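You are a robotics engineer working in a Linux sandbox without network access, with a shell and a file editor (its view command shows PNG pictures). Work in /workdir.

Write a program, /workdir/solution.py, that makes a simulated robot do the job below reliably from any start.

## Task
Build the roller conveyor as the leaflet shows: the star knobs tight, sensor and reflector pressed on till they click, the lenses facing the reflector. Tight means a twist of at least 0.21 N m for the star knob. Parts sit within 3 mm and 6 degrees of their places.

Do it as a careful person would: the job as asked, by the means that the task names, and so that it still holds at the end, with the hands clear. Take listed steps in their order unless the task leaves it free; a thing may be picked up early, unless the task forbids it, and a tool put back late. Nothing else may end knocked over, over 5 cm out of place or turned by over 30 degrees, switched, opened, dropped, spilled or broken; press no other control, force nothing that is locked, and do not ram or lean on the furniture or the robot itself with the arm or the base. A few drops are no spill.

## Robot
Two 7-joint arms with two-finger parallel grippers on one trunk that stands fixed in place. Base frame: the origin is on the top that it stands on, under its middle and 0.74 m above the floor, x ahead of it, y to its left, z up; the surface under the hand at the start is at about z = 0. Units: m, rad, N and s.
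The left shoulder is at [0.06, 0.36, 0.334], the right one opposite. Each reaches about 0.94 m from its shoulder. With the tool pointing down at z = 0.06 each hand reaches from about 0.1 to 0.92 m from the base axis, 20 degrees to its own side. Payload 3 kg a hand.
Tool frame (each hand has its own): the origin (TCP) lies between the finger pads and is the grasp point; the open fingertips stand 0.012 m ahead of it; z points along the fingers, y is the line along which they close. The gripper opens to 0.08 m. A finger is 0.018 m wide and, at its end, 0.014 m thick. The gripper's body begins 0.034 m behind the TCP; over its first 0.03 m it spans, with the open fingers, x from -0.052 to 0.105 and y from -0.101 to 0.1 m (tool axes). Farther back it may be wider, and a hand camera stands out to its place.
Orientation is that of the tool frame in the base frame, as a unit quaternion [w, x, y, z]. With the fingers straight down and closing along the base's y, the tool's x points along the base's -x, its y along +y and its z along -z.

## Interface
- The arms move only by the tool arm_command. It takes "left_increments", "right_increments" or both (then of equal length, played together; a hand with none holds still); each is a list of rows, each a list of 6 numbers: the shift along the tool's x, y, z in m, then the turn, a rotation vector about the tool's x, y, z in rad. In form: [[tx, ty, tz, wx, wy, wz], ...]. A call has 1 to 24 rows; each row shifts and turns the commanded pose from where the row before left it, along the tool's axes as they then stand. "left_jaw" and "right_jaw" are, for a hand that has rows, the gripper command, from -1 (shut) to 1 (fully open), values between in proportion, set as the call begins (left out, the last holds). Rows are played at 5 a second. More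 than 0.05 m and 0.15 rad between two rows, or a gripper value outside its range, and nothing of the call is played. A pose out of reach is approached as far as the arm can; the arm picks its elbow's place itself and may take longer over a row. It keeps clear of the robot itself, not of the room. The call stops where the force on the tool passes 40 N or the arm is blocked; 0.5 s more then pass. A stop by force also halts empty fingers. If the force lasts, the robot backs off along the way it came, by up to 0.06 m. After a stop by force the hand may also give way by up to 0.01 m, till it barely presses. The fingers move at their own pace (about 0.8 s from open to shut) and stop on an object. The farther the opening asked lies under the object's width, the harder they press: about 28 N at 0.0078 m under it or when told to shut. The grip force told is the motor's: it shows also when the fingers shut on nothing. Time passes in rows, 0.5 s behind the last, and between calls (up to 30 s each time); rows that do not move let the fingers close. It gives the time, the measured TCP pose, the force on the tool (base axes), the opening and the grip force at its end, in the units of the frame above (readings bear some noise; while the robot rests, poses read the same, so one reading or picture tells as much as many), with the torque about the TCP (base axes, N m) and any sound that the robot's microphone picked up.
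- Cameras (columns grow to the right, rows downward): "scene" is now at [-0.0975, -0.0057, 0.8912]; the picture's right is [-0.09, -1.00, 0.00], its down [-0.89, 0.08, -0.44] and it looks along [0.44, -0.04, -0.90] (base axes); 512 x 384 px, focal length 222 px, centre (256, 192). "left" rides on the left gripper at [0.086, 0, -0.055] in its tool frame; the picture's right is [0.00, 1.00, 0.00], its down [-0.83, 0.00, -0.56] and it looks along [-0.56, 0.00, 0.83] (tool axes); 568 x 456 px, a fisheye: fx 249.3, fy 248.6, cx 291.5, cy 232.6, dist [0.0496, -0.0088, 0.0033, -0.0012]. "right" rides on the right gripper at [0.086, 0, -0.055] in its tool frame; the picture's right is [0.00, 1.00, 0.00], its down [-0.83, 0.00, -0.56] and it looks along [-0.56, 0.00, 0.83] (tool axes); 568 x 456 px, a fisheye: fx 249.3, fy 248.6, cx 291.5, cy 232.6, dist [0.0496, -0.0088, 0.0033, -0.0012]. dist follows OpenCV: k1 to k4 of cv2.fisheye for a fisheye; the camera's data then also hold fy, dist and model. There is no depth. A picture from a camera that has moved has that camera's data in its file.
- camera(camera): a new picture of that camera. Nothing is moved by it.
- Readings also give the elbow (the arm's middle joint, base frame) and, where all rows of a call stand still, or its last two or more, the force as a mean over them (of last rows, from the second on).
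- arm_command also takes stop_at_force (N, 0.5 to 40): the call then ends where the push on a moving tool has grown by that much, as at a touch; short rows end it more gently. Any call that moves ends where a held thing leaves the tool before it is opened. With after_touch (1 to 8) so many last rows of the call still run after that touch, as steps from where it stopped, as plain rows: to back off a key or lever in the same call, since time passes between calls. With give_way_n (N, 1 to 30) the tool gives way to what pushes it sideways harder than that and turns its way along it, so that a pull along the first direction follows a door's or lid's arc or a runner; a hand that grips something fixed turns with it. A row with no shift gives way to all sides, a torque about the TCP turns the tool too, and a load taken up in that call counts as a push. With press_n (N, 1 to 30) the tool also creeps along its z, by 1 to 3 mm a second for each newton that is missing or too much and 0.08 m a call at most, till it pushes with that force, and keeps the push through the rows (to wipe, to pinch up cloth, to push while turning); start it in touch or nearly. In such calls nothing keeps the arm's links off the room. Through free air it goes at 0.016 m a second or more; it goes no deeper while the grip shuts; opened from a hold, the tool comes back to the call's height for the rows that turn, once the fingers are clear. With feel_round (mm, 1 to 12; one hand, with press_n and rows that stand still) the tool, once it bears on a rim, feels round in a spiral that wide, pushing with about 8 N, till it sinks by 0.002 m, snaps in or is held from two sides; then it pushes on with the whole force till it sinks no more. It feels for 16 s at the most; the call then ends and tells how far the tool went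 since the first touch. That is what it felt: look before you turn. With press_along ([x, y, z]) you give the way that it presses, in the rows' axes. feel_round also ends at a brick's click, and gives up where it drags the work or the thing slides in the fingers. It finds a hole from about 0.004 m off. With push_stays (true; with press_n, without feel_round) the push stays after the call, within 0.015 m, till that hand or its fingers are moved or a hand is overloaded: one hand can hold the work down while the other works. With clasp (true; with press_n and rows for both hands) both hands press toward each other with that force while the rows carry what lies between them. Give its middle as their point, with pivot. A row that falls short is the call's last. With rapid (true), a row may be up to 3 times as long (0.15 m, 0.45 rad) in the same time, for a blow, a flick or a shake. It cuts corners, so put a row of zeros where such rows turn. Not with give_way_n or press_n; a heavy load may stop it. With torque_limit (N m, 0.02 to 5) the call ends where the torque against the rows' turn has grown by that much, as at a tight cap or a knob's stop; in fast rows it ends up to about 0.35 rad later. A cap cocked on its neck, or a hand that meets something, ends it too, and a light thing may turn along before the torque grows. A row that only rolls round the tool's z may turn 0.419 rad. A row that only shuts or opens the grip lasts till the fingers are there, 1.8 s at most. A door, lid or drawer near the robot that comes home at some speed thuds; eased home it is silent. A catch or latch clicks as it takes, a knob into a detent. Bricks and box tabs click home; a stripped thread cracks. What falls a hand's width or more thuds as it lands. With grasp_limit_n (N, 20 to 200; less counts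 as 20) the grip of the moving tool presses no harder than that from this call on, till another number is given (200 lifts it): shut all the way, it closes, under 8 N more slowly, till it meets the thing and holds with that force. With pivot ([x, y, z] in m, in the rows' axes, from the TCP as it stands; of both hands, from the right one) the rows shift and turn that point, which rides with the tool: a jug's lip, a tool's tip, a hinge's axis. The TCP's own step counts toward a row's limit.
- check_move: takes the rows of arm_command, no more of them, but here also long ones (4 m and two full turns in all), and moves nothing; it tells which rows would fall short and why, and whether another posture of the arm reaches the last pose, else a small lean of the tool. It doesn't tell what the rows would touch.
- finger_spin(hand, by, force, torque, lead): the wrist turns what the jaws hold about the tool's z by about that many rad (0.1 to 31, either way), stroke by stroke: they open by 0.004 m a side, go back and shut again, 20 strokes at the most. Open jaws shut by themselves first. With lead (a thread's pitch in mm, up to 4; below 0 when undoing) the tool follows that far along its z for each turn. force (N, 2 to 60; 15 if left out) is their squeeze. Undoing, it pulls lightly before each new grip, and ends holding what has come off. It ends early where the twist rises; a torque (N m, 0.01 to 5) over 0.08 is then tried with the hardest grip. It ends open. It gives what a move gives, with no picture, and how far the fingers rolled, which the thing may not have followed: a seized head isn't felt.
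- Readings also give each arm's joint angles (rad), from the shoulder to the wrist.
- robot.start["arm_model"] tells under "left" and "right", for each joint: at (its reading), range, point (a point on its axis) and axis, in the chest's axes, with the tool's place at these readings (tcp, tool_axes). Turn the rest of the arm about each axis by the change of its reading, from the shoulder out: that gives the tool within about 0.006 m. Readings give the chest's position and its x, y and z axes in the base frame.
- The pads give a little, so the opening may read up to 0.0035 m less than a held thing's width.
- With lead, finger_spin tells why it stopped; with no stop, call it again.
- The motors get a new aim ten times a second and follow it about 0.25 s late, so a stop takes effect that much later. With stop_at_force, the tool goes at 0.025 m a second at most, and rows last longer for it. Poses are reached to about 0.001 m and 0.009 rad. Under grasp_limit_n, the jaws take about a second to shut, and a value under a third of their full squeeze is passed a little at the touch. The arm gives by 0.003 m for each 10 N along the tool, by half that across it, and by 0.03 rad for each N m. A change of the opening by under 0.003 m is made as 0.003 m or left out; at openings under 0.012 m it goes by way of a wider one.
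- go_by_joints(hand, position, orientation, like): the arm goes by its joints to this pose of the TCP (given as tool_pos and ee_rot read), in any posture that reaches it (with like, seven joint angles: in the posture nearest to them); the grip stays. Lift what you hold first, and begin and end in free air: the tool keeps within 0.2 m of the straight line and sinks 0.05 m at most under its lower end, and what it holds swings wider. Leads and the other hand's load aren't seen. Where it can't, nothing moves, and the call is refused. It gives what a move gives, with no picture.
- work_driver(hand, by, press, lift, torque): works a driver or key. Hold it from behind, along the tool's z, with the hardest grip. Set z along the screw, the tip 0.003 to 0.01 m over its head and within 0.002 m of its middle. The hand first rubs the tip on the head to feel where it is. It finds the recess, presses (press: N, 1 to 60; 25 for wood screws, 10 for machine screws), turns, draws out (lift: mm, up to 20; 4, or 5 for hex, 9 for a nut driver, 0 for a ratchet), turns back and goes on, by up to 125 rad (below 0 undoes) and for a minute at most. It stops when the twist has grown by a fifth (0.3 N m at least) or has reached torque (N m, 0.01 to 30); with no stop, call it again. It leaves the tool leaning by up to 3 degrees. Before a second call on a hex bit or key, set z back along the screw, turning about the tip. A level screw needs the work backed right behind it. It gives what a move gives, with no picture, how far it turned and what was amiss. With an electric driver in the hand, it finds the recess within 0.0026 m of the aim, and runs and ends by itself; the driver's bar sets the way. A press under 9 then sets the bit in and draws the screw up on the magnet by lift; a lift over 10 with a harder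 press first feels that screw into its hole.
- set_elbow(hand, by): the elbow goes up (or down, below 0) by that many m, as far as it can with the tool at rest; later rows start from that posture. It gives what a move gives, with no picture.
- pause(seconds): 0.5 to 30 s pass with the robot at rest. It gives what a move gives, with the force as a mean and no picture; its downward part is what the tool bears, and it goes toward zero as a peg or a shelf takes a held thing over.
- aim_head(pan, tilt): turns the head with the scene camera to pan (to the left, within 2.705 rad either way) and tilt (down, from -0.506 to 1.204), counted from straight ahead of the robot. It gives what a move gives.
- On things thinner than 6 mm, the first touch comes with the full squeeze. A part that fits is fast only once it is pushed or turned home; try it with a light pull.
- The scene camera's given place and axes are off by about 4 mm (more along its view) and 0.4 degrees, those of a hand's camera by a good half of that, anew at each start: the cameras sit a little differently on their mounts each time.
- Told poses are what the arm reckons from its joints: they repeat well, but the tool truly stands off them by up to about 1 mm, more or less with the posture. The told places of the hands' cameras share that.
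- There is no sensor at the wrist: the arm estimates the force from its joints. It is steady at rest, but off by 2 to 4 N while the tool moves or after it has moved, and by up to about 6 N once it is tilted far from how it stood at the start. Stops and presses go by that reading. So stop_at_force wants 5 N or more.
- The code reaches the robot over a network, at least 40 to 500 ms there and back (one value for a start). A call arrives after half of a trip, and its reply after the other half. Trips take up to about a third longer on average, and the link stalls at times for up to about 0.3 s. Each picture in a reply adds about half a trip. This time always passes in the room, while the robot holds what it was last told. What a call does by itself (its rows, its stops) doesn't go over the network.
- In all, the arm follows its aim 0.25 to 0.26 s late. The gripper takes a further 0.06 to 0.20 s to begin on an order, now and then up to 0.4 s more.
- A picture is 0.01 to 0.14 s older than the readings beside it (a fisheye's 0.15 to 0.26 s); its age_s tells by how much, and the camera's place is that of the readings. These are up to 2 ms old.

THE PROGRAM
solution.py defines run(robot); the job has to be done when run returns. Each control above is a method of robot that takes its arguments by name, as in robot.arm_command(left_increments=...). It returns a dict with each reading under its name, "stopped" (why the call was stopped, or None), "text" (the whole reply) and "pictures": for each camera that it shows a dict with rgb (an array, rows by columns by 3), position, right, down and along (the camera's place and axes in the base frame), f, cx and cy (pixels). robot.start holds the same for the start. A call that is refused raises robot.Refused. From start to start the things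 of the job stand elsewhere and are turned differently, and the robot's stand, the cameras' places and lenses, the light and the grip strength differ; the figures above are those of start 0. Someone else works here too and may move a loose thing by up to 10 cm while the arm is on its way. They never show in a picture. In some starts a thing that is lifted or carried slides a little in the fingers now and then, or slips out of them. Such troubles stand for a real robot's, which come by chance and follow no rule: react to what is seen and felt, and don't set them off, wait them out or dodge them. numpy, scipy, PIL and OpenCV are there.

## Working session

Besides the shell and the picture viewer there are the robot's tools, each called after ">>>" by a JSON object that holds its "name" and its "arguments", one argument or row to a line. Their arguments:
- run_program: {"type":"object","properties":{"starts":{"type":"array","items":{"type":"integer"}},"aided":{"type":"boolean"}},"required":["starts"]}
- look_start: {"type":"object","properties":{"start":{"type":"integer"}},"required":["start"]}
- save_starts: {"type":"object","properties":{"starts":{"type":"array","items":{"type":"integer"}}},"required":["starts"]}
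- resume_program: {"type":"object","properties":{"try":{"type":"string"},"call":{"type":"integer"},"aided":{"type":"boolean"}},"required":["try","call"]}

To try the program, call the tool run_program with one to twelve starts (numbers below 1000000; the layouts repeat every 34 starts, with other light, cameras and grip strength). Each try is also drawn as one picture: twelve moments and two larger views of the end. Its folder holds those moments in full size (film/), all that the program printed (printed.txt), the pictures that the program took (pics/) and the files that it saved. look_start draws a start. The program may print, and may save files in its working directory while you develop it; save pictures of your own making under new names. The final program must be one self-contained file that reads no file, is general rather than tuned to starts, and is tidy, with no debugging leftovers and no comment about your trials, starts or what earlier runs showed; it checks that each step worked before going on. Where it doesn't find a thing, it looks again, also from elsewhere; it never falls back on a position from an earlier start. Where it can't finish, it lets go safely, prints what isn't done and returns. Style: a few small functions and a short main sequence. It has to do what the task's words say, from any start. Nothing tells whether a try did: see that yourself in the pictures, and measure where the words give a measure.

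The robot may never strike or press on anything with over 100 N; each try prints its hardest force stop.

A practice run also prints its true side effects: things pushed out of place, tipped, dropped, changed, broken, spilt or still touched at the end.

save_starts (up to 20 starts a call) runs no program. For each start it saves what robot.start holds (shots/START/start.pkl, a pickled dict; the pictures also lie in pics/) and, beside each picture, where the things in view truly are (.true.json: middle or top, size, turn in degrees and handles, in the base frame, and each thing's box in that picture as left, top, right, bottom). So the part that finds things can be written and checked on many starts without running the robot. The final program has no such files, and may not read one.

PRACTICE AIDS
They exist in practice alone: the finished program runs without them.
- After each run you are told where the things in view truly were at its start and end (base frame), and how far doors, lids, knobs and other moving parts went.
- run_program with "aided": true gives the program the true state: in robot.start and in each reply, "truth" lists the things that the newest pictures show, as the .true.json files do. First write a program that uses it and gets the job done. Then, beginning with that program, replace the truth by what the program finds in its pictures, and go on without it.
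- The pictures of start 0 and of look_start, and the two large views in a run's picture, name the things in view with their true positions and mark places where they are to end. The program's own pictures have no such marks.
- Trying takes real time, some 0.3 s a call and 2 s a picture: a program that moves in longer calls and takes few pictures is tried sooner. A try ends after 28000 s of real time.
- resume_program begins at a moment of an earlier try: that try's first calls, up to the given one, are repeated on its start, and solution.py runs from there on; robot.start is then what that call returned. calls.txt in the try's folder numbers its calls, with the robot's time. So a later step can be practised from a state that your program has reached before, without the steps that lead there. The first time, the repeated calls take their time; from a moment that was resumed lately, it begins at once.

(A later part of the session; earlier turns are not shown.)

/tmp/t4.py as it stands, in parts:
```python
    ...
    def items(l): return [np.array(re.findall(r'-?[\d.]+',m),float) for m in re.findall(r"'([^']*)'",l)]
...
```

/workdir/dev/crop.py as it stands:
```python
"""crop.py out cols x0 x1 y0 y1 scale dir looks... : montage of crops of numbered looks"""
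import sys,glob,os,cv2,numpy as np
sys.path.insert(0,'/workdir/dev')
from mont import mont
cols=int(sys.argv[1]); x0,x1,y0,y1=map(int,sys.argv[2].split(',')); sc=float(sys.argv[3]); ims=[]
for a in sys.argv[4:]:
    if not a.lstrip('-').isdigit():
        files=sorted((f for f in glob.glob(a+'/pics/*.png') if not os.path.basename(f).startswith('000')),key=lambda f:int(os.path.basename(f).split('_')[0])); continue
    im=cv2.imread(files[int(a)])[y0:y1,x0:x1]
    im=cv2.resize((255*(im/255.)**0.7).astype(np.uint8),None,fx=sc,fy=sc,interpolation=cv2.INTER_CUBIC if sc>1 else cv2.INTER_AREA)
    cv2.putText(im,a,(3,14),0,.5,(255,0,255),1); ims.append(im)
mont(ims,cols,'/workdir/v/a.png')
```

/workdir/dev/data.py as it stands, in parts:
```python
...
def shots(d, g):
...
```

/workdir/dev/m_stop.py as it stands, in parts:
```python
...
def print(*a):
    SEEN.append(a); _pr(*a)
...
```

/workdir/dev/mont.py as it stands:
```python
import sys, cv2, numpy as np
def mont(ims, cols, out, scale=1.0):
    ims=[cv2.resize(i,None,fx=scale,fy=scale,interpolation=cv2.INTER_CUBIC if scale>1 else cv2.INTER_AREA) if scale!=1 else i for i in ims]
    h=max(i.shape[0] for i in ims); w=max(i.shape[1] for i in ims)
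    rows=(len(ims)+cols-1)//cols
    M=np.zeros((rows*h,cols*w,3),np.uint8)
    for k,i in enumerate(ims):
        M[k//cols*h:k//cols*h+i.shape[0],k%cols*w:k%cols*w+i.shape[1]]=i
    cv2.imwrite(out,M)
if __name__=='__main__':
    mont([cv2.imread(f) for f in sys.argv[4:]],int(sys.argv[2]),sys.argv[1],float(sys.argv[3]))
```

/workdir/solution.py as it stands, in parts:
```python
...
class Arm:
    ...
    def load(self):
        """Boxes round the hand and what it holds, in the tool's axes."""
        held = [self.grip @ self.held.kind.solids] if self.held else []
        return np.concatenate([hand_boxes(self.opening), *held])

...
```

>>> {"name": "run_program", "arguments": {
  "starts": [478,479,480,481,482,483,484,485,486,487,488,489]
}}

```text
start 478: the program ran to its end; ended at 1245 s after 758 calls; force stops 0; side effects: none; picture: runs/052_start478/film.png
truly, at the start (base frame, m): drive roller middle [0.395, 0.389, 0.02], turned -84.0 degrees; steel roller middle [0.349, 0.384, 0.02], turned -84.0 degrees; steel roller middle [0.44, 0.394, 0.02], turned -84.0 degrees; steel roller middle [0.486, 0.399, 0.02], turned -84.0 degrees; steel roller middle [0.464, -0.316, 0.02], turned -66.0 degrees; steel roller middle [0.506, -0.297, 0.02], turned -66.0 degrees; steel roller middle [0.548, -0.279, 0.02], turned -66.0 degrees; side guide middle [0.205, 0.085, 0.008], turned -87.0 degrees; side guide middle [0.26, 0.077, 0.008], turned -89.0 degrees; end stop middle [0.187, -0.199, 0.023], turned 18.0 degrees; star knob middle [0.177, 0.308, 0.012], turned -120.0 degrees; star knob middle [0.388, -0.153, 0.012], turned -98.0 degrees; star knob middle [0.321, 0.257, 0.012], turned -102.0 degrees; star knob middle [0.279, -0.24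, 0.012], turned -109.0 degrees; light sensor middle [0.365, -0.216, 0.018], turned -78.0 degrees; reflector middle [0.258, 0.359, 0.018], turned -69.0 degrees
truly, at the end (base frame, m): drive roller middle [0.407, 0.213, 0.052], turned 180.0 degrees; steel roller middle [0.408, -0.075, 0.052], turned -180.0 degrees; steel roller middle [0.407, 0.165, 0.052], turned 0.0 degrees; steel roller middle [0.407, 0.117, 0.052], turned -180.0 degrees; steel roller middle [0.408, -0.027, 0.052], turned 0.0 degrees; steel roller middle [0.408, 0.021, 0.052], turned 180.0 degrees; steel roller middle [0.407, 0.069, 0.052], turned 0.0 degrees; side guide middle [0.483, 0.069, 0.068], turned -90.0 degrees; side guide middle [0.33, 0.068, 0.068], turned -90.0 degrees; end stop middle [0.407, -0.135, 0.059], turned 90.0 degrees; star knob middle [0.331, -0.051, 0.087], turned -163.0 degrees; star knob middle [0.483, 0.189, 0.087], turned -33.0 degrees; star knob middle [0.483, -0.051, 0.087], turned -55.0 degrees; star knob middle [0.331, 0.189, 0.087], turned -157.0 degrees; light sensor middle [0.483, -0.103, 0.078], turned -90.0 degrees; reflector middle [0.331, -0.103, 0.078], turned -90.0 degrees

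start 479: the program ran to its end; ended at 1375 s after 817 calls; force stops 0; side effects: none; picture: runs/052_start479/film.png
truly, at the start (base frame, m): drive roller middle [0.521, 0.396, 0.02], turned -119.0 degrees; steel roller middle [0.481, 0.419, 0.02], turned -119.0 degrees; steel roller middle [0.561, 0.374, 0.02], turned -119.0 degrees; steel roller middle [0.602, 0.352, 0.02], turned -119.0 degrees; steel roller middle [0.353, -0.228, 0.02], turned -89.0 degrees; steel roller middle [0.399, -0.226, 0.02], turned -89.0 degrees; steel roller middle [0.445, -0.225, 0.02], turned -89.0 degrees; side guide middle [0.189, 0.027, 0.008], turned -93.0 degrees; side guide middle [0.266, 0.026, 0.008], turned -84.0 degrees; end stop middle [0.102, -0.165, 0.023], turned 23.0 degrees; star knob middle [0.195, 0.333, 0.012], turned -87.0 degrees; star knob middle [0.247, -0.164, 0.012], turned -90.0 degrees; star knob middle [0.3, 0.289, 0.012], turned -86.0 degrees; light sensor middle [0.243, -0.219, 0.018], turned -65.0 degrees; reflector middle [0.353, 0.434, 0.018], turned -114.0 degrees; leaflet middle [0.647, 0.003, 0.133], turned -99.0 degrees
truly, at the end (base frame, m): drive roller middle [0.407, 0.213, 0.052], turned 180.0 degrees; steel roller middle [0.408, 0.165, 0.052], turned 0.0 degrees; steel roller middle [0.407, 0.117, 0.052], turned 0.0 degrees; steel roller middle [0.407, 0.069, 0.052], turned 0.0 degrees; steel roller middle [0.407, -0.075, 0.052], turned 0.0 degrees; steel roller middle [0.408, 0.022, 0.052], turned 180.0 degrees; steel roller middle [0.407, -0.027, 0.052], turned 0.0 degrees; side guide middle [0.484, 0.069, 0.068], turned 90.0 degrees; side guide middle [0.331, 0.068, 0.068], turned 90.0 degrees;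 end stop middle [0.408, -0.135, 0.059], turned 90.0 degrees; star knob middle [0.331, -0.051, 0.087], turned -52.0 degrees; star knob middle [0.483, 0.189, 0.087], turned -163.0 degrees; star knob middle [0.331, 0.189, 0.087], turned 80.0 degrees; star knob middle [0.483, -0.051, 0.087], turned -163.0 degrees; light sensor middle [0.483, -0.103, 0.078], turned -89.0 degrees; reflector middle [0.331, -0.103, 0.078], turned -90.0 degrees
star knob 4: the star knob is no longer where it was
star knob 4: no arm finds a way to the star knob

start 480: the program ran to its end; ended at 1256 s after 698 calls; force stops 0; side effects: none; picture: runs/052_start480/film.png
truly, at the start (base frame, m): drive roller middle [0.417, 0.39, 0.02], turned -63.0 degrees; steel roller middle [0.376, 0.369, 0.02], turned -63.0 degrees; steel roller middle [0.458, 0.411, 0.02], turned -63.0 degrees; steel roller middle [0.499, 0.432, 0.02], turned -63.0 degrees; steel roller middle [0.414, -0.287, 0.02], turned -72.0 degrees; steel roller middle [0.457, -0.272, 0.02], turned -72.0 degrees; steel roller middle [0.501, -0.257, 0.02], turned -72.0 degrees; side guide middle [0.184, 0.117, 0.008], turned -87.0 degrees; side guide middle [0.234, 0.079, 0.008], turned -88.0 degrees; end stop middle [0.173, -0.221, 0.023], turned -34.0 degrees; star knob middle [0.22, 0.352, 0.012], turned -98.0 degrees; star knob middle [0.263, -0.162, 0.012], turned -91.0 degrees; star knob middle [0.401, 0.137, 0.012], turned -100.0 degrees; star knob middle [0.209, -0.12, 0.012], turned -119.0 degrees; light sensor middle [0.323, -0.337, 0.018], turned -95.0 degrees; reflector middle [0.234, 0.305, 0.018], turned -123.0 degrees
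truly, at the end (base frame, m): drive roller middle [0.407, 0.213, 0.052], turned 0.0 degrees; steel roller middle [0.408, 0.165, 0.052], turned -180.0 degrees; steel roller middle [0.407, 0.117, 0.052], turned -180.0 degrees; steel roller middle [0.407, 0.069, 0.052], turned -180.0 degrees; steel roller middle [0.407, -0.075, 0.052], turned 0.0 degrees; steel roller middle [0.407, -0.027, 0.052], turned -180.0 degrees; steel roller middle [0.408, 0.021, 0.052], turned -180.0 degrees; side guide middle [0.483, 0.07, 0.068], turned -90.0 degrees; side guide middle [0.33, 0.07, 0.068], turned -90.0 degrees; end stop middle [0.407, -0.135, 0.059], turned 90.0 degrees; star knob middle [0.331, -0.051, 0.087], turned 74.0 degrees; star knob middle [0.483, -0.051, 0.087], turned -166.0 degrees; star knob middle [0.483, 0.189, 0.087], turned -163.0 degrees; star knob middle [0.331, 0.189, 0.087], turned 78.0 degrees; light sensor middle [0.483, -0.103, 0.078], turned -90.0 degrees; reflector middle [0.331, -0.103, 0.078], turned -90.0 degrees

start 481: the program ran to its end; ended at 1222 s after 729 calls; force stops 0; side effects: none; picture: runs/052_start481/film.png
truly, at the start (base frame, m): drive roller middle [0.441, 0.267, 0.02], turned -97.0 degrees; steel roller middle [0.395, 0.273, 0.02], turned -97.0 degrees; steel roller middle [0.487, 0.262, 0.02], turned -97.0 degrees; steel roller middle [0.532, 0.256, 0.02], turned -97.0 degrees; steel roller middle [0.357, -0.399, 0.02], turned -90.0 degrees; steel roller middle [0.403, -0.399, 0.02], turned -90.0 degrees; steel roller middle [0.449, -0.399, 0.02], turned -90.0 degrees; side guide middle [0.189, -0.065, 0.008], turned -78.0 degrees; side guide middle [0.275, -0.07, 0.008], turned -88.0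 degrees; end stop middle [0.206, -0.314, 0.023], turned 6.0 degrees; star knob middle [0.176, 0.193, 0.012], turned -112.0 degrees; star knob middle [0.257, -0.256, 0.012], turned -75.0 degrees; star knob middle [0.278, 0.201, 0.012], turned -61.0 degrees; light sensor middle [0.28, -0.403, 0.018], turned -104.0 degrees; reflector middle [0.214, 0.282, 0.018], turned -83.0 degrees; leaflet middle [0.681, -0.101, 0.133], turned -89.0 degrees
truly, at the end (base frame, m): drive roller middle [0.408, 0.113, 0.052], turned 0.0 degrees; steel roller middle [0.407, 0.065, 0.052], turned 180.0 degrees; steel roller middle [0.407, 0.017, 0.052], turned -180.0 degrees; steel roller middle [0.407, -0.031, 0.052], turned 0.0 degrees; steel roller middle [0.407, -0.175, 0.052], turned 0.0 degrees; steel roller middle [0.408, -0.127, 0.052], turned -180.0 degrees; steel roller middle [0.408, -0.079, 0.052], turned 0.0 degrees; side guide middle [0.482, -0.031, 0.068], turned 90.0 degrees; side guide middle [0.331, -0.032, 0.068], turned -90.0 degrees; end stop middle [0.408, -0.235, 0.059], turned 90.0 degrees; star knob middle [0.483, 0.089, 0.087], turned 75.0 degrees; star knob middle [0.483, -0.151, 0.087], turned 76.0 degrees; star knob middle [0.331, 0.089, 0.087], turned -98.0 degrees; star knob middle [0.331, -0.151, 0.087], turned -43.0 degrees; light sensor middle [0.483, -0.203, 0.078], turned -90.0 degrees; reflector middle [0.331, -0.203, 0.078], turned -90.0 degrees
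reflector: the front of the reflector is not to be seen

start 482: the program ran to its end; ended at 1419 s after 735 calls; force stops 1, the hardest at 40 N; side effects: none; picture: runs/052_start482/film.png
truly, at the start (base frame, m): drive roller middle [0.415, 0.436, 0.02], turned -90.0 degrees; steel roller middle [0.369, 0.436, 0.02], turned -90.0 degrees; steel roller middle [0.461, 0.436, 0.02], turned -90.0 degrees; steel roller middle [0.507, 0.435, 0.02], turned -90.0 degrees; steel roller middle [0.401, -0.141, 0.02], turned -113.0 degrees; steel roller middle [0.443, -0.159, 0.02], turned -113.0 degrees; steel roller middle [0.485, -0.177, 0.02], turned -113.0 degrees; side guide middle [0.2, 0.229, 0.008], turned -87.0 degrees; side guide middle [0.261, 0.156, 0.008], turned -96.0 degrees; end stop middle [0.147, -0.008, 0.023], turned -3.0 degrees; star knob middle [0.266, 0.427, 0.012], turned -117.0 degrees; star knob middle [0.26, -0.048, 0.012], turned -79.0 degrees; star knob middle [0.307, 0.351, 0.012], turned -86.0 degrees; star knob middle [0.251, -0.13, 0.012], turned -76.0 degrees; light sensor middle [0.181, -0.135, 0.018], turned -127.0 degrees; reflector middle [0.231, 0.512, 0.018], turned -60.0 degrees
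truly, at the end (base frame, m): drive roller middle [0.407, 0.313, 0.052], turned 0.0 degrees; steel roller middle [0.408, 0.169, 0.052], turned -180.0 degrees; steel roller middle [0.408, 0.265, 0.052], turned -180.0 degrees; steel roller middle [0.407, 0.217, 0.052], turned 0.0 degrees; steel roller middle [0.408, 0.121, 0.052], turned -180.0 degrees; steel roller middle [0.407, 0.073, 0.052], turned 180.0 degrees; steel roller middle [0.408, 0.025, 0.052], turned -180.0 degrees; side guide middle [0.33, 0.168, 0.068], turned -90.0 degrees; side guide middle [0.483, 0.17, 0.068], turned -90.0 degrees; end stop middle [0.407, -0.035, 0.059], turned -90.0 degrees; star knob middle [0.483, 0.049, 0.087], turned -119.0 degrees; star knob middle [0.483, 0.289, 0.087], turned -157.0 degrees; star knob middle [0.331, 0.049, 0.087], turned 80.0 degrees; star knob middle [0.331, 0.289, 0.087], turned -168.0 degrees; light sensor middle [0.483, -0.003, 0.078], turned -90.0 degrees; reflector middle [0.331, -0.003, 0.078], turned -90.0 degrees
far side guide: the fingers do not get round the side guide

start 483: the program ran to its end; ended at 1591 s after 915 calls; force stops 0; side effects: none; picture: runs/052_start483/film.png
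truly, at the start (base frame, m): drive roller middle [0.413, 0.367, 0.02], turned -74.0 degrees; steel roller middle [0.369, 0.354, 0.02], turned -74.0 degrees; steel roller middle [0.458, 0.38, 0.02], turned -74.0 degrees; steel roller middle [0.502, 0.392, 0.02], turned -74.0 degrees; steel roller middle [0.435, -0.223, 0.02], turned -108.0 degrees; steel roller middle [0.478, -0.237, 0.02], turned -108.0 degrees; steel roller middle [0.522, -0.251, 0.02], turned -108.0 degrees; side guide middle [0.16, 0.057, 0.008], turned -73.0 degrees; side guide middle [0.25, 0.077, 0.008], turned -93.0 degrees; end stop middle [0.233, -0.234, 0.023], turned -6.0 degrees; star knob middle [0.243, 0.349, 0.012], turned -98.0 degrees; star knob middle [0.31, -0.165, 0.012], turned -102.0 degrees; star knob middle [0.367, 0.149, 0.012], turned -92.0 degrees; star knob middle [0.176, -0.203, 0.012], turned -120.0 degrees; light sensor middle [0.284, -0.31, 0.018], turned -111.0 degrees; reflector middle [0.275, 0.283, 0.018], turned -53.0 degrees
truly, at the end (base frame, m): drive roller middle [0.407, 0.213, 0.052], turned 180.0 degrees; steel roller middle [0.408, 0.069, 0.052], turned 180.0 degrees; steel roller middle [0.407, 0.165, 0.052], turned 180.0 degrees; steel roller middle [0.407, 0.117, 0.052], turned -180.0 degrees; steel roller middle [0.408, 0.021, 0.052], turned 180.0 degrees; steel roller middle [0.407, -0.027, 0.052], turned 180.0 degrees; steel roller middle [0.408, -0.075, 0.052], turned -180.0 degrees; side guide middle [0.331, 0.069, 0.068], turned -90.0 degrees; side guide middle [0.482, 0.069, 0.068], turned -90.0 degrees; end stop middle [0.408, -0.135, 0.059], turned 90.0 degrees; star knob middle [0.331, -0.051, 0.087], turned 14.0 degrees; star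 knob middle [0.483, -0.051, 0.087], turned -160.0 degrees; star knob middle [0.483, 0.189, 0.087], turned -50.0 degrees; star knob middle [0.331, 0.189, 0.087], turned -38.0 degrees; light sensor middle [0.483, -0.103, 0.078], turned -90.0 degrees; reflector middle [0.331, -0.103, 0.078], turned -90.0 degrees
near side guide: the side guide does not sit in its place
near side guide: the fingers do not get round the side guide
near side guide: no hand gets at the side guide

start 484: the program ran to its end; ended at 1112 s after 669 calls; force stops 0; side effects: none; picture: runs/052_start484/film.png
truly, at the start (base frame, m): drive roller middle [0.514, 0.389, 0.02], turned -105.0 degrees; steel roller middle [0.47, 0.401, 0.02], turned -105.0 degrees; steel roller middle [0.559, 0.378, 0.02], turned -105.0 degrees; steel roller middle [0.603, 0.366, 0.02], turned -105.0 degrees; steel roller middle [0.483, -0.258, 0.02], turned -120.0 degrees; steel roller middle [0.523, -0.281, 0.02], turned -120.0 degrees; steel roller middle [0.563, -0.304, 0.02], turned -120.0 degrees; side guide middle [0.191, 0.095, 0.008], turned -77.0 degrees; side guide middle [0.261, 0.047, 0.008], turned -90.0 degrees; end stop middle [0.212, -0.228, 0.023], turned -3.0 degrees; star knob middle [0.346, 0.339, 0.012], turned -113.0 degrees; star knob middle [0.307, -0.153, 0.012], turned -88.0 degrees; star knob middle [0.274, 0.262, 0.012], turned -90.0 degrees; star knob middle [0.395, -0.197, 0.012], turned -94.0 degrees; light sensor middle [0.397, -0.347, 0.018], turned -116.0 degrees; reflector middle [0.287, 0.433, 0.018], turned -63.0 degrees
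truly, at the end (base frame, m): drive roller middle [0.407, 0.213, 0.052], turned -180.0 degrees; steel roller middle [0.408, 0.165, 0.052], turned 0.0 degrees; steel roller middle [0.408, 0.117, 0.052], turned -180.0 degrees; steel roller middle [0.408, 0.069, 0.052], turned 180.0 degrees; steel roller middle [0.407, 0.021, 0.052], turned -180.0 degrees; steel roller middle [0.408, -0.027, 0.052], turned 180.0 degrees; steel roller middle [0.408, -0.075, 0.052], turned -180.0 degrees; side guide middle [0.483, 0.068, 0.068], turned -90.0 degrees; side guide middle [0.331, 0.07, 0.068], turned -90.0 degrees; end stop middle [0.407, -0.135, 0.059], turned 90.0 degrees; star knob middle [0.483, -0.051, 0.087], turned 80.0 degrees; star knob middle [0.331, -0.051, 0.087], turned 20.0 degrees; star knob middle [0.331, 0.189, 0.087], turned 139.0 degrees; star knob middle [0.483, 0.189, 0.087], turned 143.0 degrees; light sensor middle [0.483, -0.103, 0.078], turned -90.0 degrees; reflector middle [0.331, -0.103, 0.078], turned -90.0 degrees

start 485: the program ran to its end; ended at 1666 s after 945 calls; force stops 1, the hardest at 48 N; side effects: none; picture: runs/052_start485/film.png
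truly, at the start (base frame, m): drive roller middle [0.424, 0.298, 0.02], turned -77.0 degrees; steel roller middle [0.379, 0.288, 0.02], turned -77.0 degrees; steel roller middle [0.469, 0.308, 0.02], turned -77.0 degrees; steel roller middle [0.514, 0.318, 0.02], turned -77.0 degrees; steel roller middle [0.349, -0.324, 0.02], turned -89.0 degrees; steel roller middle [0.395, -0.323, 0.02], turned -89.0 degrees; steel roller middle [0.441, -0.322, 0.02], turned -89.0 degrees; side guide middle [0.208, -0.064, 0.008], turned -93.0 degrees; side guide middle [0.286, -0.03, 0.008], turned -94.0 degrees; end stop middle [0.153, -0.226, 0.023], turned 3.0 degrees; star knob middle [0.217, 0.131, 0.012], turned -118.0 degrees; star knob middle [0.274, -0.225, 0.012], turned -56.0 degrees; star knob middle [0.381, 0.039, 0.012], turned -97.0 degrees; star knob middle [0.226, -0.313, 0.012], turned -70.0 degrees; light sensor middle [0.279, -0.443, 0.018], turned -126.0 degrees; reflector middle [0.188, 0.271, 0.018], turned -120.0 degrees
truly, at the end (base frame, m): drive roller middle [0.407, 0.113, 0.052], turned 180.0 degrees; steel roller middle [0.407, 0.065, 0.052], turned 180.0 degrees; steel roller middle [0.407, 0.017, 0.052], turned 180.0 degrees; steel roller middle [0.408, -0.031, 0.052], turned 0.0 degrees; steel roller middle [0.407, -0.175, 0.052], turned 0.0 degrees; steel roller middle [0.407, -0.127, 0.052], turned 180.0 degrees; steel roller middle [0.408, -0.079, 0.052], turned 180.0 degrees; side guide middle [0.484, -0.031, 0.068], turned 90.0 degrees; side guide middle [0.331, -0.031, 0.068], turned 90.0 degrees; end stop middle [0.407, -0.235, 0.059], turned 90.0 degrees; star knob middle [0.331, 0.089, 0.087], turned 77.0 degrees; star knob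 middle [0.483, -0.151, 0.087], turned 81.0 degrees; star knob middle [0.483, 0.089, 0.087], turned -58.0 degrees; star knob middle [0.331, -0.151, 0.087], turned 86.0 degrees; light sensor middle [0.483, -0.203, 0.078], turned -90.0 degrees; reflector middle [0.331, -0.203, 0.079], turned -89.0 degrees
reflector: the reflector does not sit in its place
reflector: the reflector is no longer where it was
reflector: the reflector is no longer where it was
reflector: the reflector is no longer where it was

start 486: the program ran to its end; ended at 1341 s after 738 calls; force stops 0; side effects: none; picture: runs/052_start486/film.png
truly, at the start (base frame, m): drive roller middle [0.466, 0.386, 0.02], turned -89.0 degrees; steel roller middle [0.42, 0.385, 0.02], turned -89.0 degrees; steel roller middle [0.512, 0.386, 0.02], turned -89.0 degrees; steel roller middle [0.558, 0.387, 0.02], turned -89.0 degrees; steel roller middle [0.378, -0.295, 0.02], turned -84.0 degrees; steel roller middle [0.423, -0.29, 0.02], turned -84.0 degrees; steel roller middle [0.469, -0.285, 0.02], turned -84.0 degrees; side guide middle [0.221, -0.003, 0.008], turned -91.0 degrees; side guide middle [0.283, 0.071, 0.008], turned -96.0 degrees; end stop middle [0.131, -0.13, 0.023], turned 15.0 degrees; star knob middle [0.187, 0.291, 0.012], turned -117.0 degrees; star knob middle [0.38, -0.165, 0.012], turned -108.0 degrees; star knob middle [0.363, 0.281, 0.012], turned -102.0 degrees; star knob middle [0.217, -0.202, 0.012], turned -67.0 degrees; light sensor middle [0.288, -0.284, 0.018], turned -113.0 degrees; reflector middle [0.252, 0.439, 0.018], turned -82.0 degrees
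truly, at the end (base frame, m): drive roller middle [0.408, 0.213, 0.052], turned 0.0 degrees; steel roller middle [0.407, 0.165, 0.052], turned -180.0 degrees; steel roller middle [0.407, 0.117, 0.052], turned 180.0 degrees; steel roller middle [0.407, 0.069, 0.052], turned 0.0 degrees; steel roller middle [0.408, -0.075, 0.052], turned 0.0 degrees; steel roller middle [0.408, 0.021, 0.052], turned 180.0 degrees; steel roller middle [0.408, -0.027, 0.052], turned 0.0 degrees; side guide middle [0.483, 0.069, 0.068], turned -90.0 degrees; side guide middle [0.33, 0.07, 0.068], turned -90.0 degrees; end stop middle [0.408, -0.135, 0.059], turned -90.0 degrees; star knob middle [0.331, -0.051, 0.087], turned -159.0 degrees; star knob middle [0.483, -0.051, 0.087], turned 74.0 degrees; star knob middle [0.331, 0.189, 0.087], turned -38.0 degrees; star knob middle [0.483, 0.189, 0.087], turned -57.0 degrees; light sensor middle [0.483, -0.103, 0.078], turned -90.0 degrees; reflector middle [0.331, -0.103, 0.078], turned -90.0 degrees
steel roller 3: the left hand was held up: stopped in row 4 (left hand): the held thing left the tool; the commanded pose is now the measured one

start 487: the program ran to its end; ended at 1212 s after 748 calls; force stops 0; side effects: none; picture: runs/052_start487/film.png
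truly, at the start (base frame, m): drive roller middle [0.524, 0.474, 0.02], turned -82.0 degrees; steel roller middle [0.479, 0.468, 0.02], turned -82.0 degrees; steel roller middle [0.57, 0.481, 0.02], turned -82.0 degrees; steel roller middle [0.615, 0.488, 0.02], turned -82.0 degrees; steel roller middle [0.348, -0.157, 0.02], turned -80.0 degrees; steel roller middle [0.393, -0.149, 0.02], turned -80.0 degrees; steel roller middle [0.438, -0.141, 0.02], turned -80.0 degrees; side guide middle [0.167, 0.145, 0.008], turned -110.0 degrees; side guide middle [0.279, 0.169, 0.008], turned -90.0 degrees; end stop middle [0.188, -0.14, 0.023], turned 19.0 degrees; star knob middle [0.334, 0.384, 0.012], turned -90.0 degrees; star knob middle [0.257, -0.058, 0.012], turned -118.0 degrees; star knob middle [0.222, 0.356, 0.012], turned -69.0 degrees; star knob middle [0.277, -0.123, 0.012], turned -75.0 degrees; light sensor middle [0.288, -0.249, 0.018], turned -100.0 degrees; reflector middle [0.219, 0.492, 0.018], turned -65.0 degrees
truly, at the end (base frame, m): drive roller middle [0.407, 0.313, 0.052], turned -180.0 degrees; steel roller middle [0.407, 0.265, 0.052], turned 180.0 degrees; steel roller middle [0.407, 0.217, 0.052], turned 0.0 degrees; steel roller middle [0.408, 0.169, 0.052], turned 0.0 degrees; steel roller middle [0.408, 0.025, 0.052], turned -180.0 degrees; steel roller middle [0.407, 0.074, 0.052], turned 0.0 degrees; steel roller middle [0.407, 0.122, 0.052], turned -180.0 degrees; side guide middle [0.483, 0.17, 0.068], turned 90.0 degrees; side guide middle [0.332, 0.169, 0.068], turned -90.0 degrees; end stop middle [0.408, -0.035, 0.059], turned -90.0 degrees; star knob middle [0.483, 0.049, 0.087], turned -40.0 degrees; star knob middle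 [0.483, 0.289, 0.087], turned -157.0 degrees; star knob middle [0.331, 0.049, 0.087], turned 71.0 degrees; star knob middle [0.331, 0.289, 0.087], turned 144.0 degrees; light sensor middle [0.483, -0.003, 0.078], turned -90.0 degrees; reflector middle [0.331, -0.003, 0.078], turned -90.0 degrees
steel roller 3: the left hand was held up: stopped in row 2 (left hand): the force on the tool changed by as much as was asked; the commanded pose now lies on the row's line, as far along as the tool got

start 488: the program ran to its end; ended at 1172 s after 681 calls; force stops 0; side effects: none; picture: runs/052_start488/film.png
truly, at the start (base frame, m): drive roller middle [0.409, 0.238, 0.02], turned -76.0 degrees; steel roller middle [0.364, 0.226, 0.02], turned -76.0 degrees; steel roller middle [0.454, 0.249, 0.02], turned -76.0 degrees; steel roller middle [0.498, 0.261, 0.02], turned -76.0 degrees; steel roller middle [0.482, -0.39, 0.02], turned -98.0 degrees; steel roller middle [0.528, -0.396, 0.02], turned -98.0 degrees; steel roller middle [0.573, -0.403, 0.02], turned -98.0 degrees; side guide middle [0.177, -0.031, 0.008], turned -77.0 degrees; side guide middle [0.248, -0.028, 0.008], turned -90.0 degrees; end stop middle [0.21, -0.308, 0.023], turned -18.0 degrees; star knob middle [0.266, 0.254, 0.012], turned -106.0 degrees; star knob middle [0.305, -0.267, 0.012], turned -64.0 degrees; star knob middle [0.241, 0.173, 0.012], turned -118.0 degrees; star knob middle [0.314, -0.328, 0.012], turned -92.0 degrees; light sensor middle [0.398, -0.294, 0.018], turned -112.0 degrees; reflector middle [0.172, 0.207, 0.018], turned -124.0 degrees
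truly, at the end (base frame, m): drive roller middle [0.407, 0.113, 0.052], turned 0.0 degrees; steel roller middle [0.407, 0.065, 0.052], turned 0.0 degrees; steel roller middle [0.407, 0.017, 0.052], turned 0.0 degrees; steel roller middle [0.407, -0.031, 0.052], turned 0.0 degrees; steel roller middle [0.408, -0.079, 0.052], turned 180.0 degrees; steel roller middle [0.407, -0.127, 0.052], turned 0.0 degrees; steel roller middle [0.408, -0.175, 0.052], turned 0.0 degrees; side guide middle [0.483, -0.032, 0.068], turned 90.0 degrees; side guide middle [0.331, -0.032, 0.068], turned -90.0 degrees; end stop middle [0.408, -0.235, 0.059], turned 90.0 degrees; star knob middle [0.331, 0.089, 0.087], turned -164.0 degrees; star knob middle [0.331, -0.151, 0.087], turned -97.0 degrees; star knob middle [0.483, 0.089, 0.087], turned 76.0 degrees; star knob middle [0.483, -0.151, 0.087], turned 20.0 degrees; light sensor middle [0.483, -0.203, 0.078], turned -90.0 degrees; reflector middle [0.331, -0.203, 0.078], turned -90.0 degrees

start 489: the program ran to its end; ended at 1137 s after 682 calls; force stops 0; side effects: none; picture: runs/052_start489/film.png
truly, at the start (base frame, m): drive roller middle [0.459, 0.384, 0.02], turned -82.0 degrees; steel roller middle [0.413, 0.378, 0.02], turned -82.0 degrees; steel roller middle [0.504, 0.39, 0.02], turned -82.0 degrees; steel roller middle [0.55, 0.396, 0.02], turned -82.0 degrees; steel roller middle [0.471, -0.308, 0.02], turned -78.0 degrees; steel roller middle [0.516, -0.299, 0.02], turned -78.0 degrees; steel roller middle [0.561, -0.289, 0.02], turned -78.0 degrees; side guide middle [0.194, 0.051, 0.008], turned -92.0 degrees; side guide middle [0.27, 0.073, 0.008], turned -96.0 degrees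; end stop middle [0.133, -0.125, 0.023], turned 16.0 degrees; star knob middle [0.354, 0.322, 0.012], turned -93.0 degrees; star knob middle [0.244, -0.118, 0.012], turned -104.0 degrees; star knob middle [0.238, 0.273, 0.012], turned -112.0 degrees; star knob middle [0.242, -0.248, 0.012], turned -100.0 degrees; light sensor middle [0.287, -0.356, 0.018], turned -102.0 degrees; reflector middle [0.25, 0.409, 0.018], turned -108.0 degrees
truly, at the end (base frame, m): drive roller middle [0.408, 0.213, 0.052], turned 180.0 degrees; steel roller middle [0.407, 0.165, 0.052], turned -180.0 degrees; steel roller middle [0.408, 0.117, 0.052], turned 0.0 degrees; steel roller middle [0.408, 0.069, 0.052], turned -180.0 degrees; steel roller middle [0.408, 0.021, 0.052], turned 180.0 degrees; steel roller middle [0.407, -0.027, 0.052], turned 180.0 degrees; steel roller middle [0.407, -0.075, 0.052], turned -180.0 degrees; side guide middle [0.483, 0.07, 0.068], turned 90.0 degrees; side guide middle [0.332, 0.069, 0.068], turned 90.0 degrees; end stop middle [0.408, -0.135, 0.059], turned -90.0 degrees; star knob middle [0.331, -0.051, 0.087], turned -45.0 degrees; star knob middle [0.483, 0.189, 0.087], turned -159.0 degrees; star knob middle [0.331, 0.189, 0.087], turned 22.0 degrees; star knob middle [0.483, -0.051, 0.087], turned -43.0 degrees; light sensor middle [0.483, -0.103, 0.078], turned -90.0 degrees; reflector middle [0.331, -0.103, 0.078], turned -90.0 degrees
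```

```bash
cd /workdir; sed -n '/^def press_on/,/^def roll_range/p' solution.py | head -40; cat dev/cams.py | head -30; python3 dev/cams.py 052_start485 1180 1670 | cut -c1-200 | tail -90
```

```text
def press_on(arm, seat):
    """Pushes the sensor or reflector down on its peg till it clicks, if it faces the right way."""
    cell, arm.held.pose = arm.cell, seat
    if 0 not in possible_fronts(cell, arm.held, arm.look()):
        raise Trouble(f'the {arm.held.kind.name} faces the wrong way')
    for push in (15, 24, 30):
        arm.press(push, rest=10)
        if 'snap' in cell.heard or 'click' in cell.heard:
            return
    raise Trouble(f'the {arm.held.kind.name} does not click')


def roll_range(arm, tool):
import sys,glob,os,json
d='/workdir/runs/'+sys.argv[1]; a,b=map(float,sys.argv[2:4])
L=[l.split() for l in open(d+'/calls.txt')]
files=sorted((f for f in glob.glob(d+'/pics/*.json') if not os.path.basename(f).startswith('000')),key=lambda f:int(os.path.basename(f).split('_')[0]))
i=0; last=0
for l in L:
    t=float(l[1])
    if a<=t<=b:
        if l[3]=='camera': print(f'\n#{l[0]} {t:.0f}s pic{i}',os.path.basename(files[i]).split('_')[1][0],*[round(x*1000) for x in json.load(open(files[i]))['position']],end=':')
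        elif l[3]!='check_move' and len(sys.argv)>4: print(f' {l[3][0]}{t-last:.1f}',end='')
    i+=l[3]=='camera'; last=t
print()

#651 1182s pic99 r 465 -204 224:
#653 1184s pic100 r 466 -205 212:
#655 1187s pic101 r 466 -204 200:
#661 1196s pic102 r 466 -204 249:
#664 1201s pic103 r 129 176 130:
#667 1206s pic104 r 173 279 199:
#669 1209s pic105 r 174 278 160:
#673 1214s pic106 r 173 279 188:
#679 1220s pic107 r 312 -205 228:
#681 1222s pic108 r 313 -205 216:
#683 1225s pic109 r 313 -205 200:
#689 1234s pic110 r 313 -204 249:
#692 1238s pic111 r 286 -303 187:
#700 1246s pic112 r 383 -351 364:
#703 1249s pic113 r 423 -31 324:
#708 1259s pic114 l 383 289 364:
#711 1263s pic115 l 424 -30 324:
#714 1267s pic116 l 402 -57 403:
#717 1284s pic117 l 245 -138 188:
#720 1288s pic118 l 245 -268 189:
#726 1297s pic119 l 305 -226 157:
#731 1302s pic120 l 320 -200 188:
#734 1306s pic121 l 257 -118 187:
#737 1310s pic122 l 257 -282 188:
#740 1321s pic123 l 310 -189 158:
#743 1325s pic124 l 247 -106 157:
#746 1330s pic125 l 247 -270 158:
#749 1344s pic126 l 207 -227 157:
#757 1353s pic127 l 292 420 363:
#760 1357s pic128 l 332 99 324:
#765 1367s pic129 r 292 -221 363:
#768 1371s pic130 r 332 99 322:
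#771 1374s pic131 r 401 -58 402:
#777 1400s pic132 l 208 -231 168:
#787 1419s pic133 r 299 -324 128:
#792 1427s pic134 r 323 -280 364:
#796 1432s pic135 r 363 39 325:
#802 1442s pic136 l 323 359 364:
#805 1446s pic137 l 363 40 323:
#808 1450s pic138 l 400 -57 402:
#812 1470s pic139 l 138 -152 167:
#867 1534s pic140 l 161 -264 159:
#875 1546s pic141 l 383 289 364:
#878 1550s pic142 l 421 -29 323:
#883 1559s pic143 r 384 -351 363:
#886 1563s pic144 r 424 -31 322:
#889 1566s pic145 r 400 -58 402:
#893 1585s pic146 r 244 -139 188:
#896 1588s pic147 r 244 -269 188:
#902 1596s pic148 r 306 -227 158:
#905 1599s pic149 r 216 -115 198:
#908 1602s pic150 r 243 -310 158:
#920 1632s pic151 l 148 -125 151:
#922 1635s pic152 l 148 -126 126:
#926 1640s pic153 l 149 -126 143:
#932 1647s pic154 l 307 -235 166:
#934 1649s pic155 l 306 -235 155:
#938 1655s pic156 l 306 -234 176:
```

View /workdir/runs/052_start485/film.png

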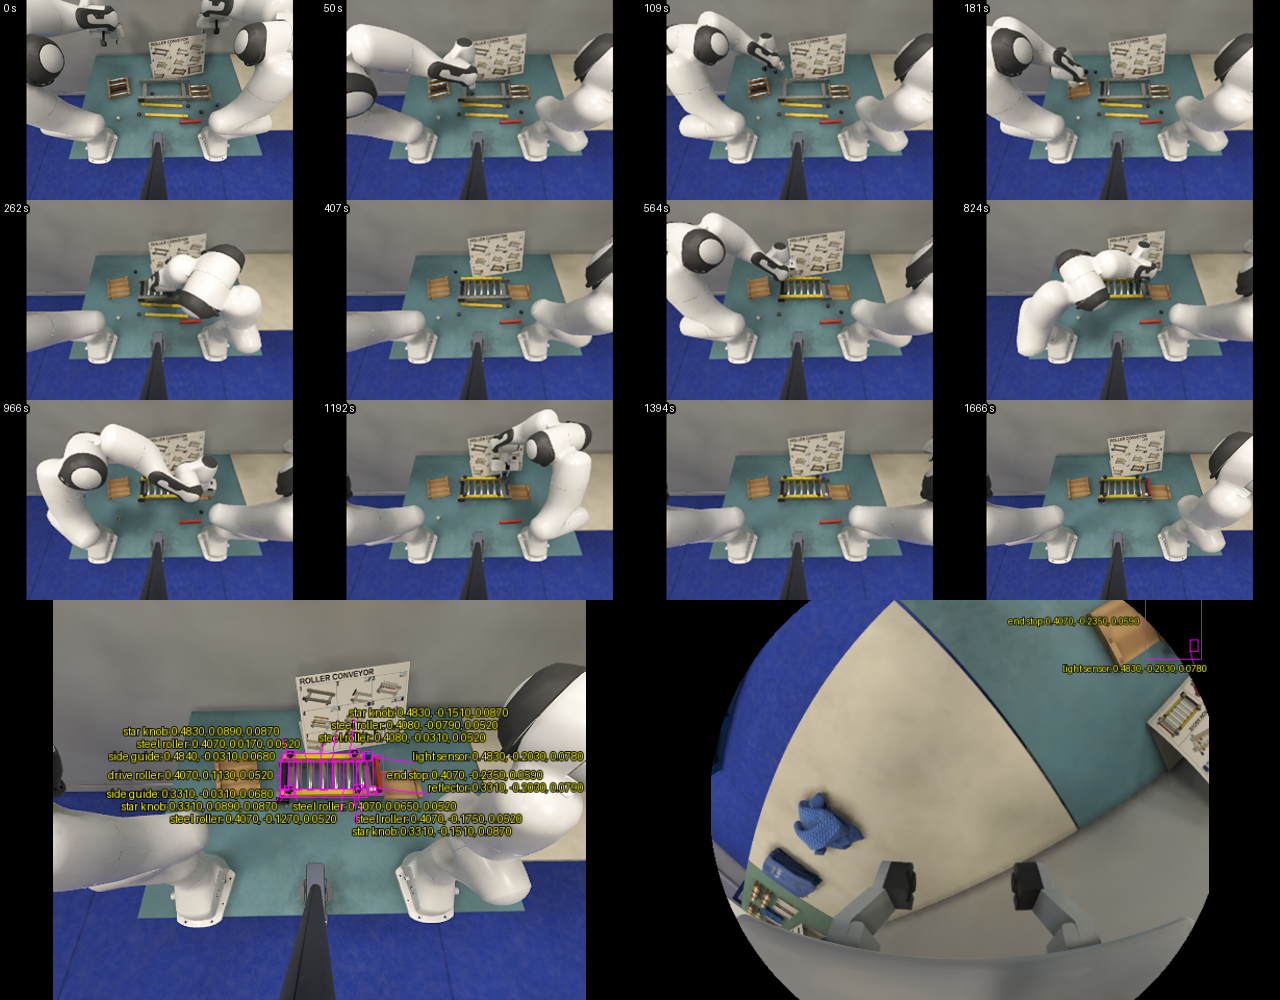

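```bash
cd /workdir; python3 dev/cams.py 052_start485 1184 1240 1 | cut -c1-200; python3 dev/cams.py 052_start485 1290 1545 1 | cut -c1-160 | awk 'NF' | head -30; echo; python3 dev/cams.py 052_start488 1100 1150 1 | cut -c1-200; python3 dev/crop.py 3 130,450,120,400 1.3 runs/052_start485 109 110 111 117 146 148; grep -h -A14 "STEP reflector" runs/038_start181/log.txt | tail -1 | cut -c1-100;  awk '/STEP reflector/,/STEP end stop/' runs/038_start181/log.txt | grep "press_n\|stop_at_force': [68]" | cut -c1-230
```

```text
 a2.7
#655 1187s pic101 r 466 -204 200: a2.9 a2.6 a1.6 a1.3 a1.1
#661 1196s pic102 r 466 -204 249: a3.9
#664 1201s pic103 r 129 176 130: a2.9
#667 1206s pic104 r 173 279 199: a2.6
#669 1209s pic105 r 174 278 160: a1.7 a1.4 a1.5
#673 1214s pic106 r 173 279 188: a1.5 g2.3 a1.3
#679 1220s pic107 r 312 -205 228: a1.5
#681 1222s pic108 r 313 -205 216: a2.9
#683 1225s pic109 r 313 -205 200: a2.8 a2.7 a1.5 a1.3 a1.1
#689 1234s pic110 r 313 -204 249: a2.9
#692 1238s pic111 r 286 -303 187: a1.3
 a1.3 g2.3 a1.5
#726 1297s pic119 l 305 -226 157: a2.4 a2.5
#731 1302s pic120 l 320 -200 188: a2.7
#734 1306s pic121 l 257 -118 187: a3.9
#737 1310s pic122 l 257 -282 188: a2.8
#740 1321s pic123 l 310 -189 158: a3.5
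#743 1325s pic124 l 247 -106 157: a4.7
#746 1330s pic125 l 247 -270 158: a2.7
#749 1344s pic126 l 207 -227 157: a1.3 a1.1 a1.3 g3.4 a1.1
#757 1353s pic127 l 292 420 363: a3.2
#760 1357s pic128 l 332 99 324: a5.1 a4.3
#765 1367s pic129 r 292 -221 363: a3.3
#768 1371s pic130 r 332 99 322: a3.1
#771 1374s pic131 r 401 -58 402: a4.7 g3.7 a2.3
#777 1400s pic132 l 208 -231 168: a2.3 g3.9 a1.1 g5.6 g1.6 a2.1
#787 1419s pic133 r 299 -324 128: a1.4 a1.2 a2.7
#792 1427s pic134 r 323 -280 364: g3.2 a1.1
#796 1432s pic135 r 363 39 325: g4.7 a1.1 a3.8
#802 1442s pic136 l 323 359 364: a3.3
#805 1446s pic137 l 363 40 323: a3.9
#808 1450s pic138 l 400 -57 402: a3.3
#812 1470s pic139 l 138 -152 167: a2.6 g3.1 a1.9 a1.6 a3.2 g3.0 g1.7 g1.6 g1.9 g3.1 g1.6 g1.4 a1.1 g1.5 a1.1 g2.5 g1.5 g1.4 g2.2 g5.5 a1.7
#867 1534s pic140 l 161 -264 159: a1.3 a1.1 a1.5 g5.3

 a3.9
#636 1101s pic102 r 270 -204 203: a1.5
#638 1103s pic103 r 270 -203 191: a1.9 a2.9
#641 1108s pic104 r 270 -203 178: a2.8 a2.7 a2.1 a1.4 a1.0
#647 1118s pic105 r 270 -203 227: a1.3 g2.9 a1.9 a1.1 a1.1 g2.9 a2.7
#659 1140s pic106 l 248 -186 142: a2.6
#661 1142s pic107 l 249 -187 110: a2.1 a1.1 a1.5
#665 1147s pic108 l 248 -186 134:
[1002.7 #603]    fit reflector [101] [-0.95 -0.26  0.38][ 0.05  0.03 -1.28] 0.80 ERR [-0.1 -0.2  0.4
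[1015.2 #613] arm_command left 9 {'stop_at_force': 8} [332.7  -4.6 112.4] F [-0.2  2.4  4. ] T 0.4 w 0.0194 stopped in row 6 (left hand): the force on the tool changed by as much as was asked 
[1018.9 #614] arm_command left 2 {'press_n': 8, 'feel_round': 2.5} [333.   -4.7 102.2] F [0.7 2.7 3.5] T 0.44 w 0.0194 stopped in row 2 (left hand): it sank and bears again, or is held from two sides; the commanded pose is now the
[1021.6 #616] arm_command left 10 {'press_n': 15} [333.5  -4.7 101.9] F [-1.5  4.7 13.9] T 0.42 w 0.0194  
[1024.2 #617] arm_command left 10 {'press_n': 24} [333.2  -3.8 100.7] F [-4.8  6.9 22.8] T 0.36 w 0.0194  {'heard': 'snap'}
```

View /workdir/v/a.png

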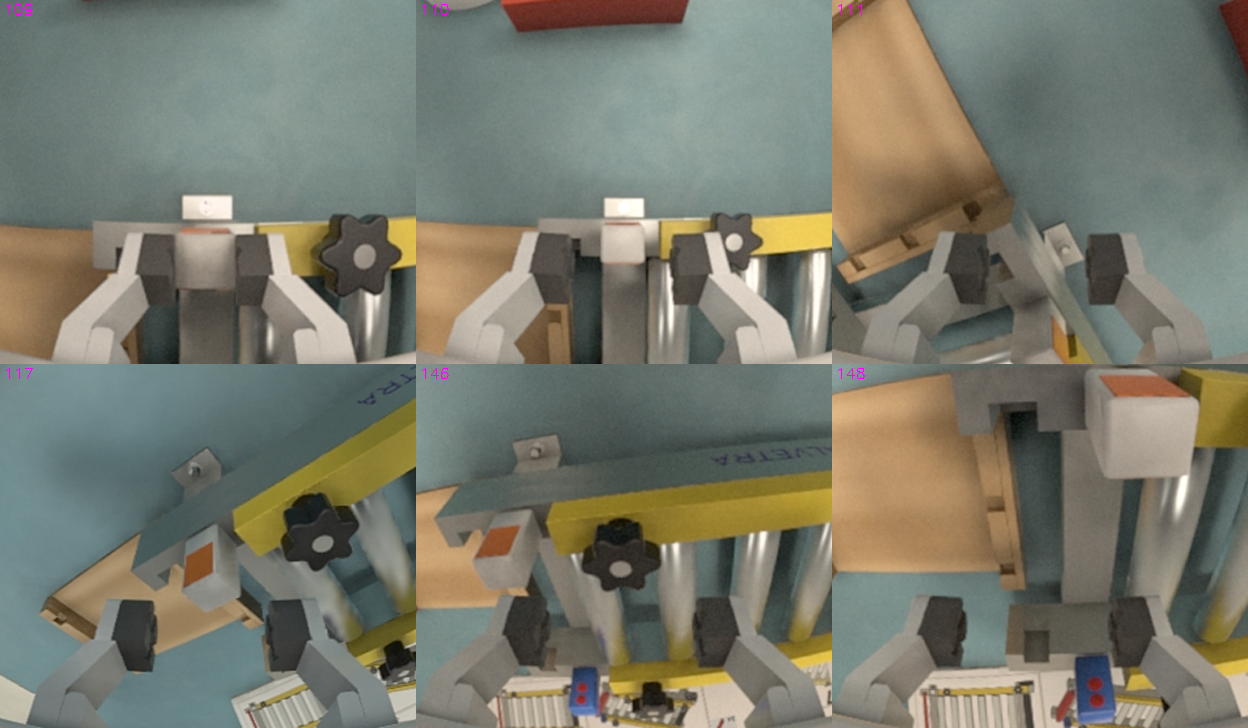

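```bash
cd /workdir; python3 - <<'E'
import pickle,glob,collections
for name in ('reflector','light sensor'):
    C=collections.Counter(); L=collections.Counter()
    for f in glob.glob('runs/03[348]_start*/shots.pkl')+glob.glob('runs/026_start*/shots.pkl'):
        try: S=pickle.load(open(f,'rb'))
        except Exception: continue
        zs=[round(t['centre'][2],4) for s in S for t in (s.get('truth') or []) if t['name']==name and .07<t['centre'][2]<.083 and abs(abs(t['centre'][0]-.407)-.076)<.003]
        if zs: C[zs[0]]+=1; L[zs[-1]]+=1
    print(name,'before press',sorted(C.items()),'| at end',sorted(L.items()))
E
sed -n 812,868p runs/052_start485/calls.txt | awk '$4!="check_move"{printf "%s:%s:%s ",$1,$2,substr($4,1,1)}'; echo; cmp solution.py runs/052_start485/solution.py && md5sum solution.py
```

```text
reflector before press [(0.078, 1), (0.079, 40), (0.08, 2), (0.081, 1)] | at end [(0.078, 44)]
light sensor before press [(0.079, 44)] | at end [(0.078, 44)]
812:1469.5:c 814:1477.7:a 815:1480.8:g 817:1482.9:a 821:1491.1:a 823:1494.7:a 824:1497.7:g 826:1499.6:g 828:1501.4:g 830:1503.5:g 836:1508.0:g 838:1509.8:g 840:1511.4:g 843:1513.0:a 844:1514.5:g 850:1517.1:a 851:1519.6:g 853:1521.4:g 855:1523.1:g 857:1525.5:g 864:1532.3:g 866:1534.2:a 867:1534.4:c 868:1535.7:a 
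f54d28aaef8ae30e9499d5fa132c6c8c  solution.py
```

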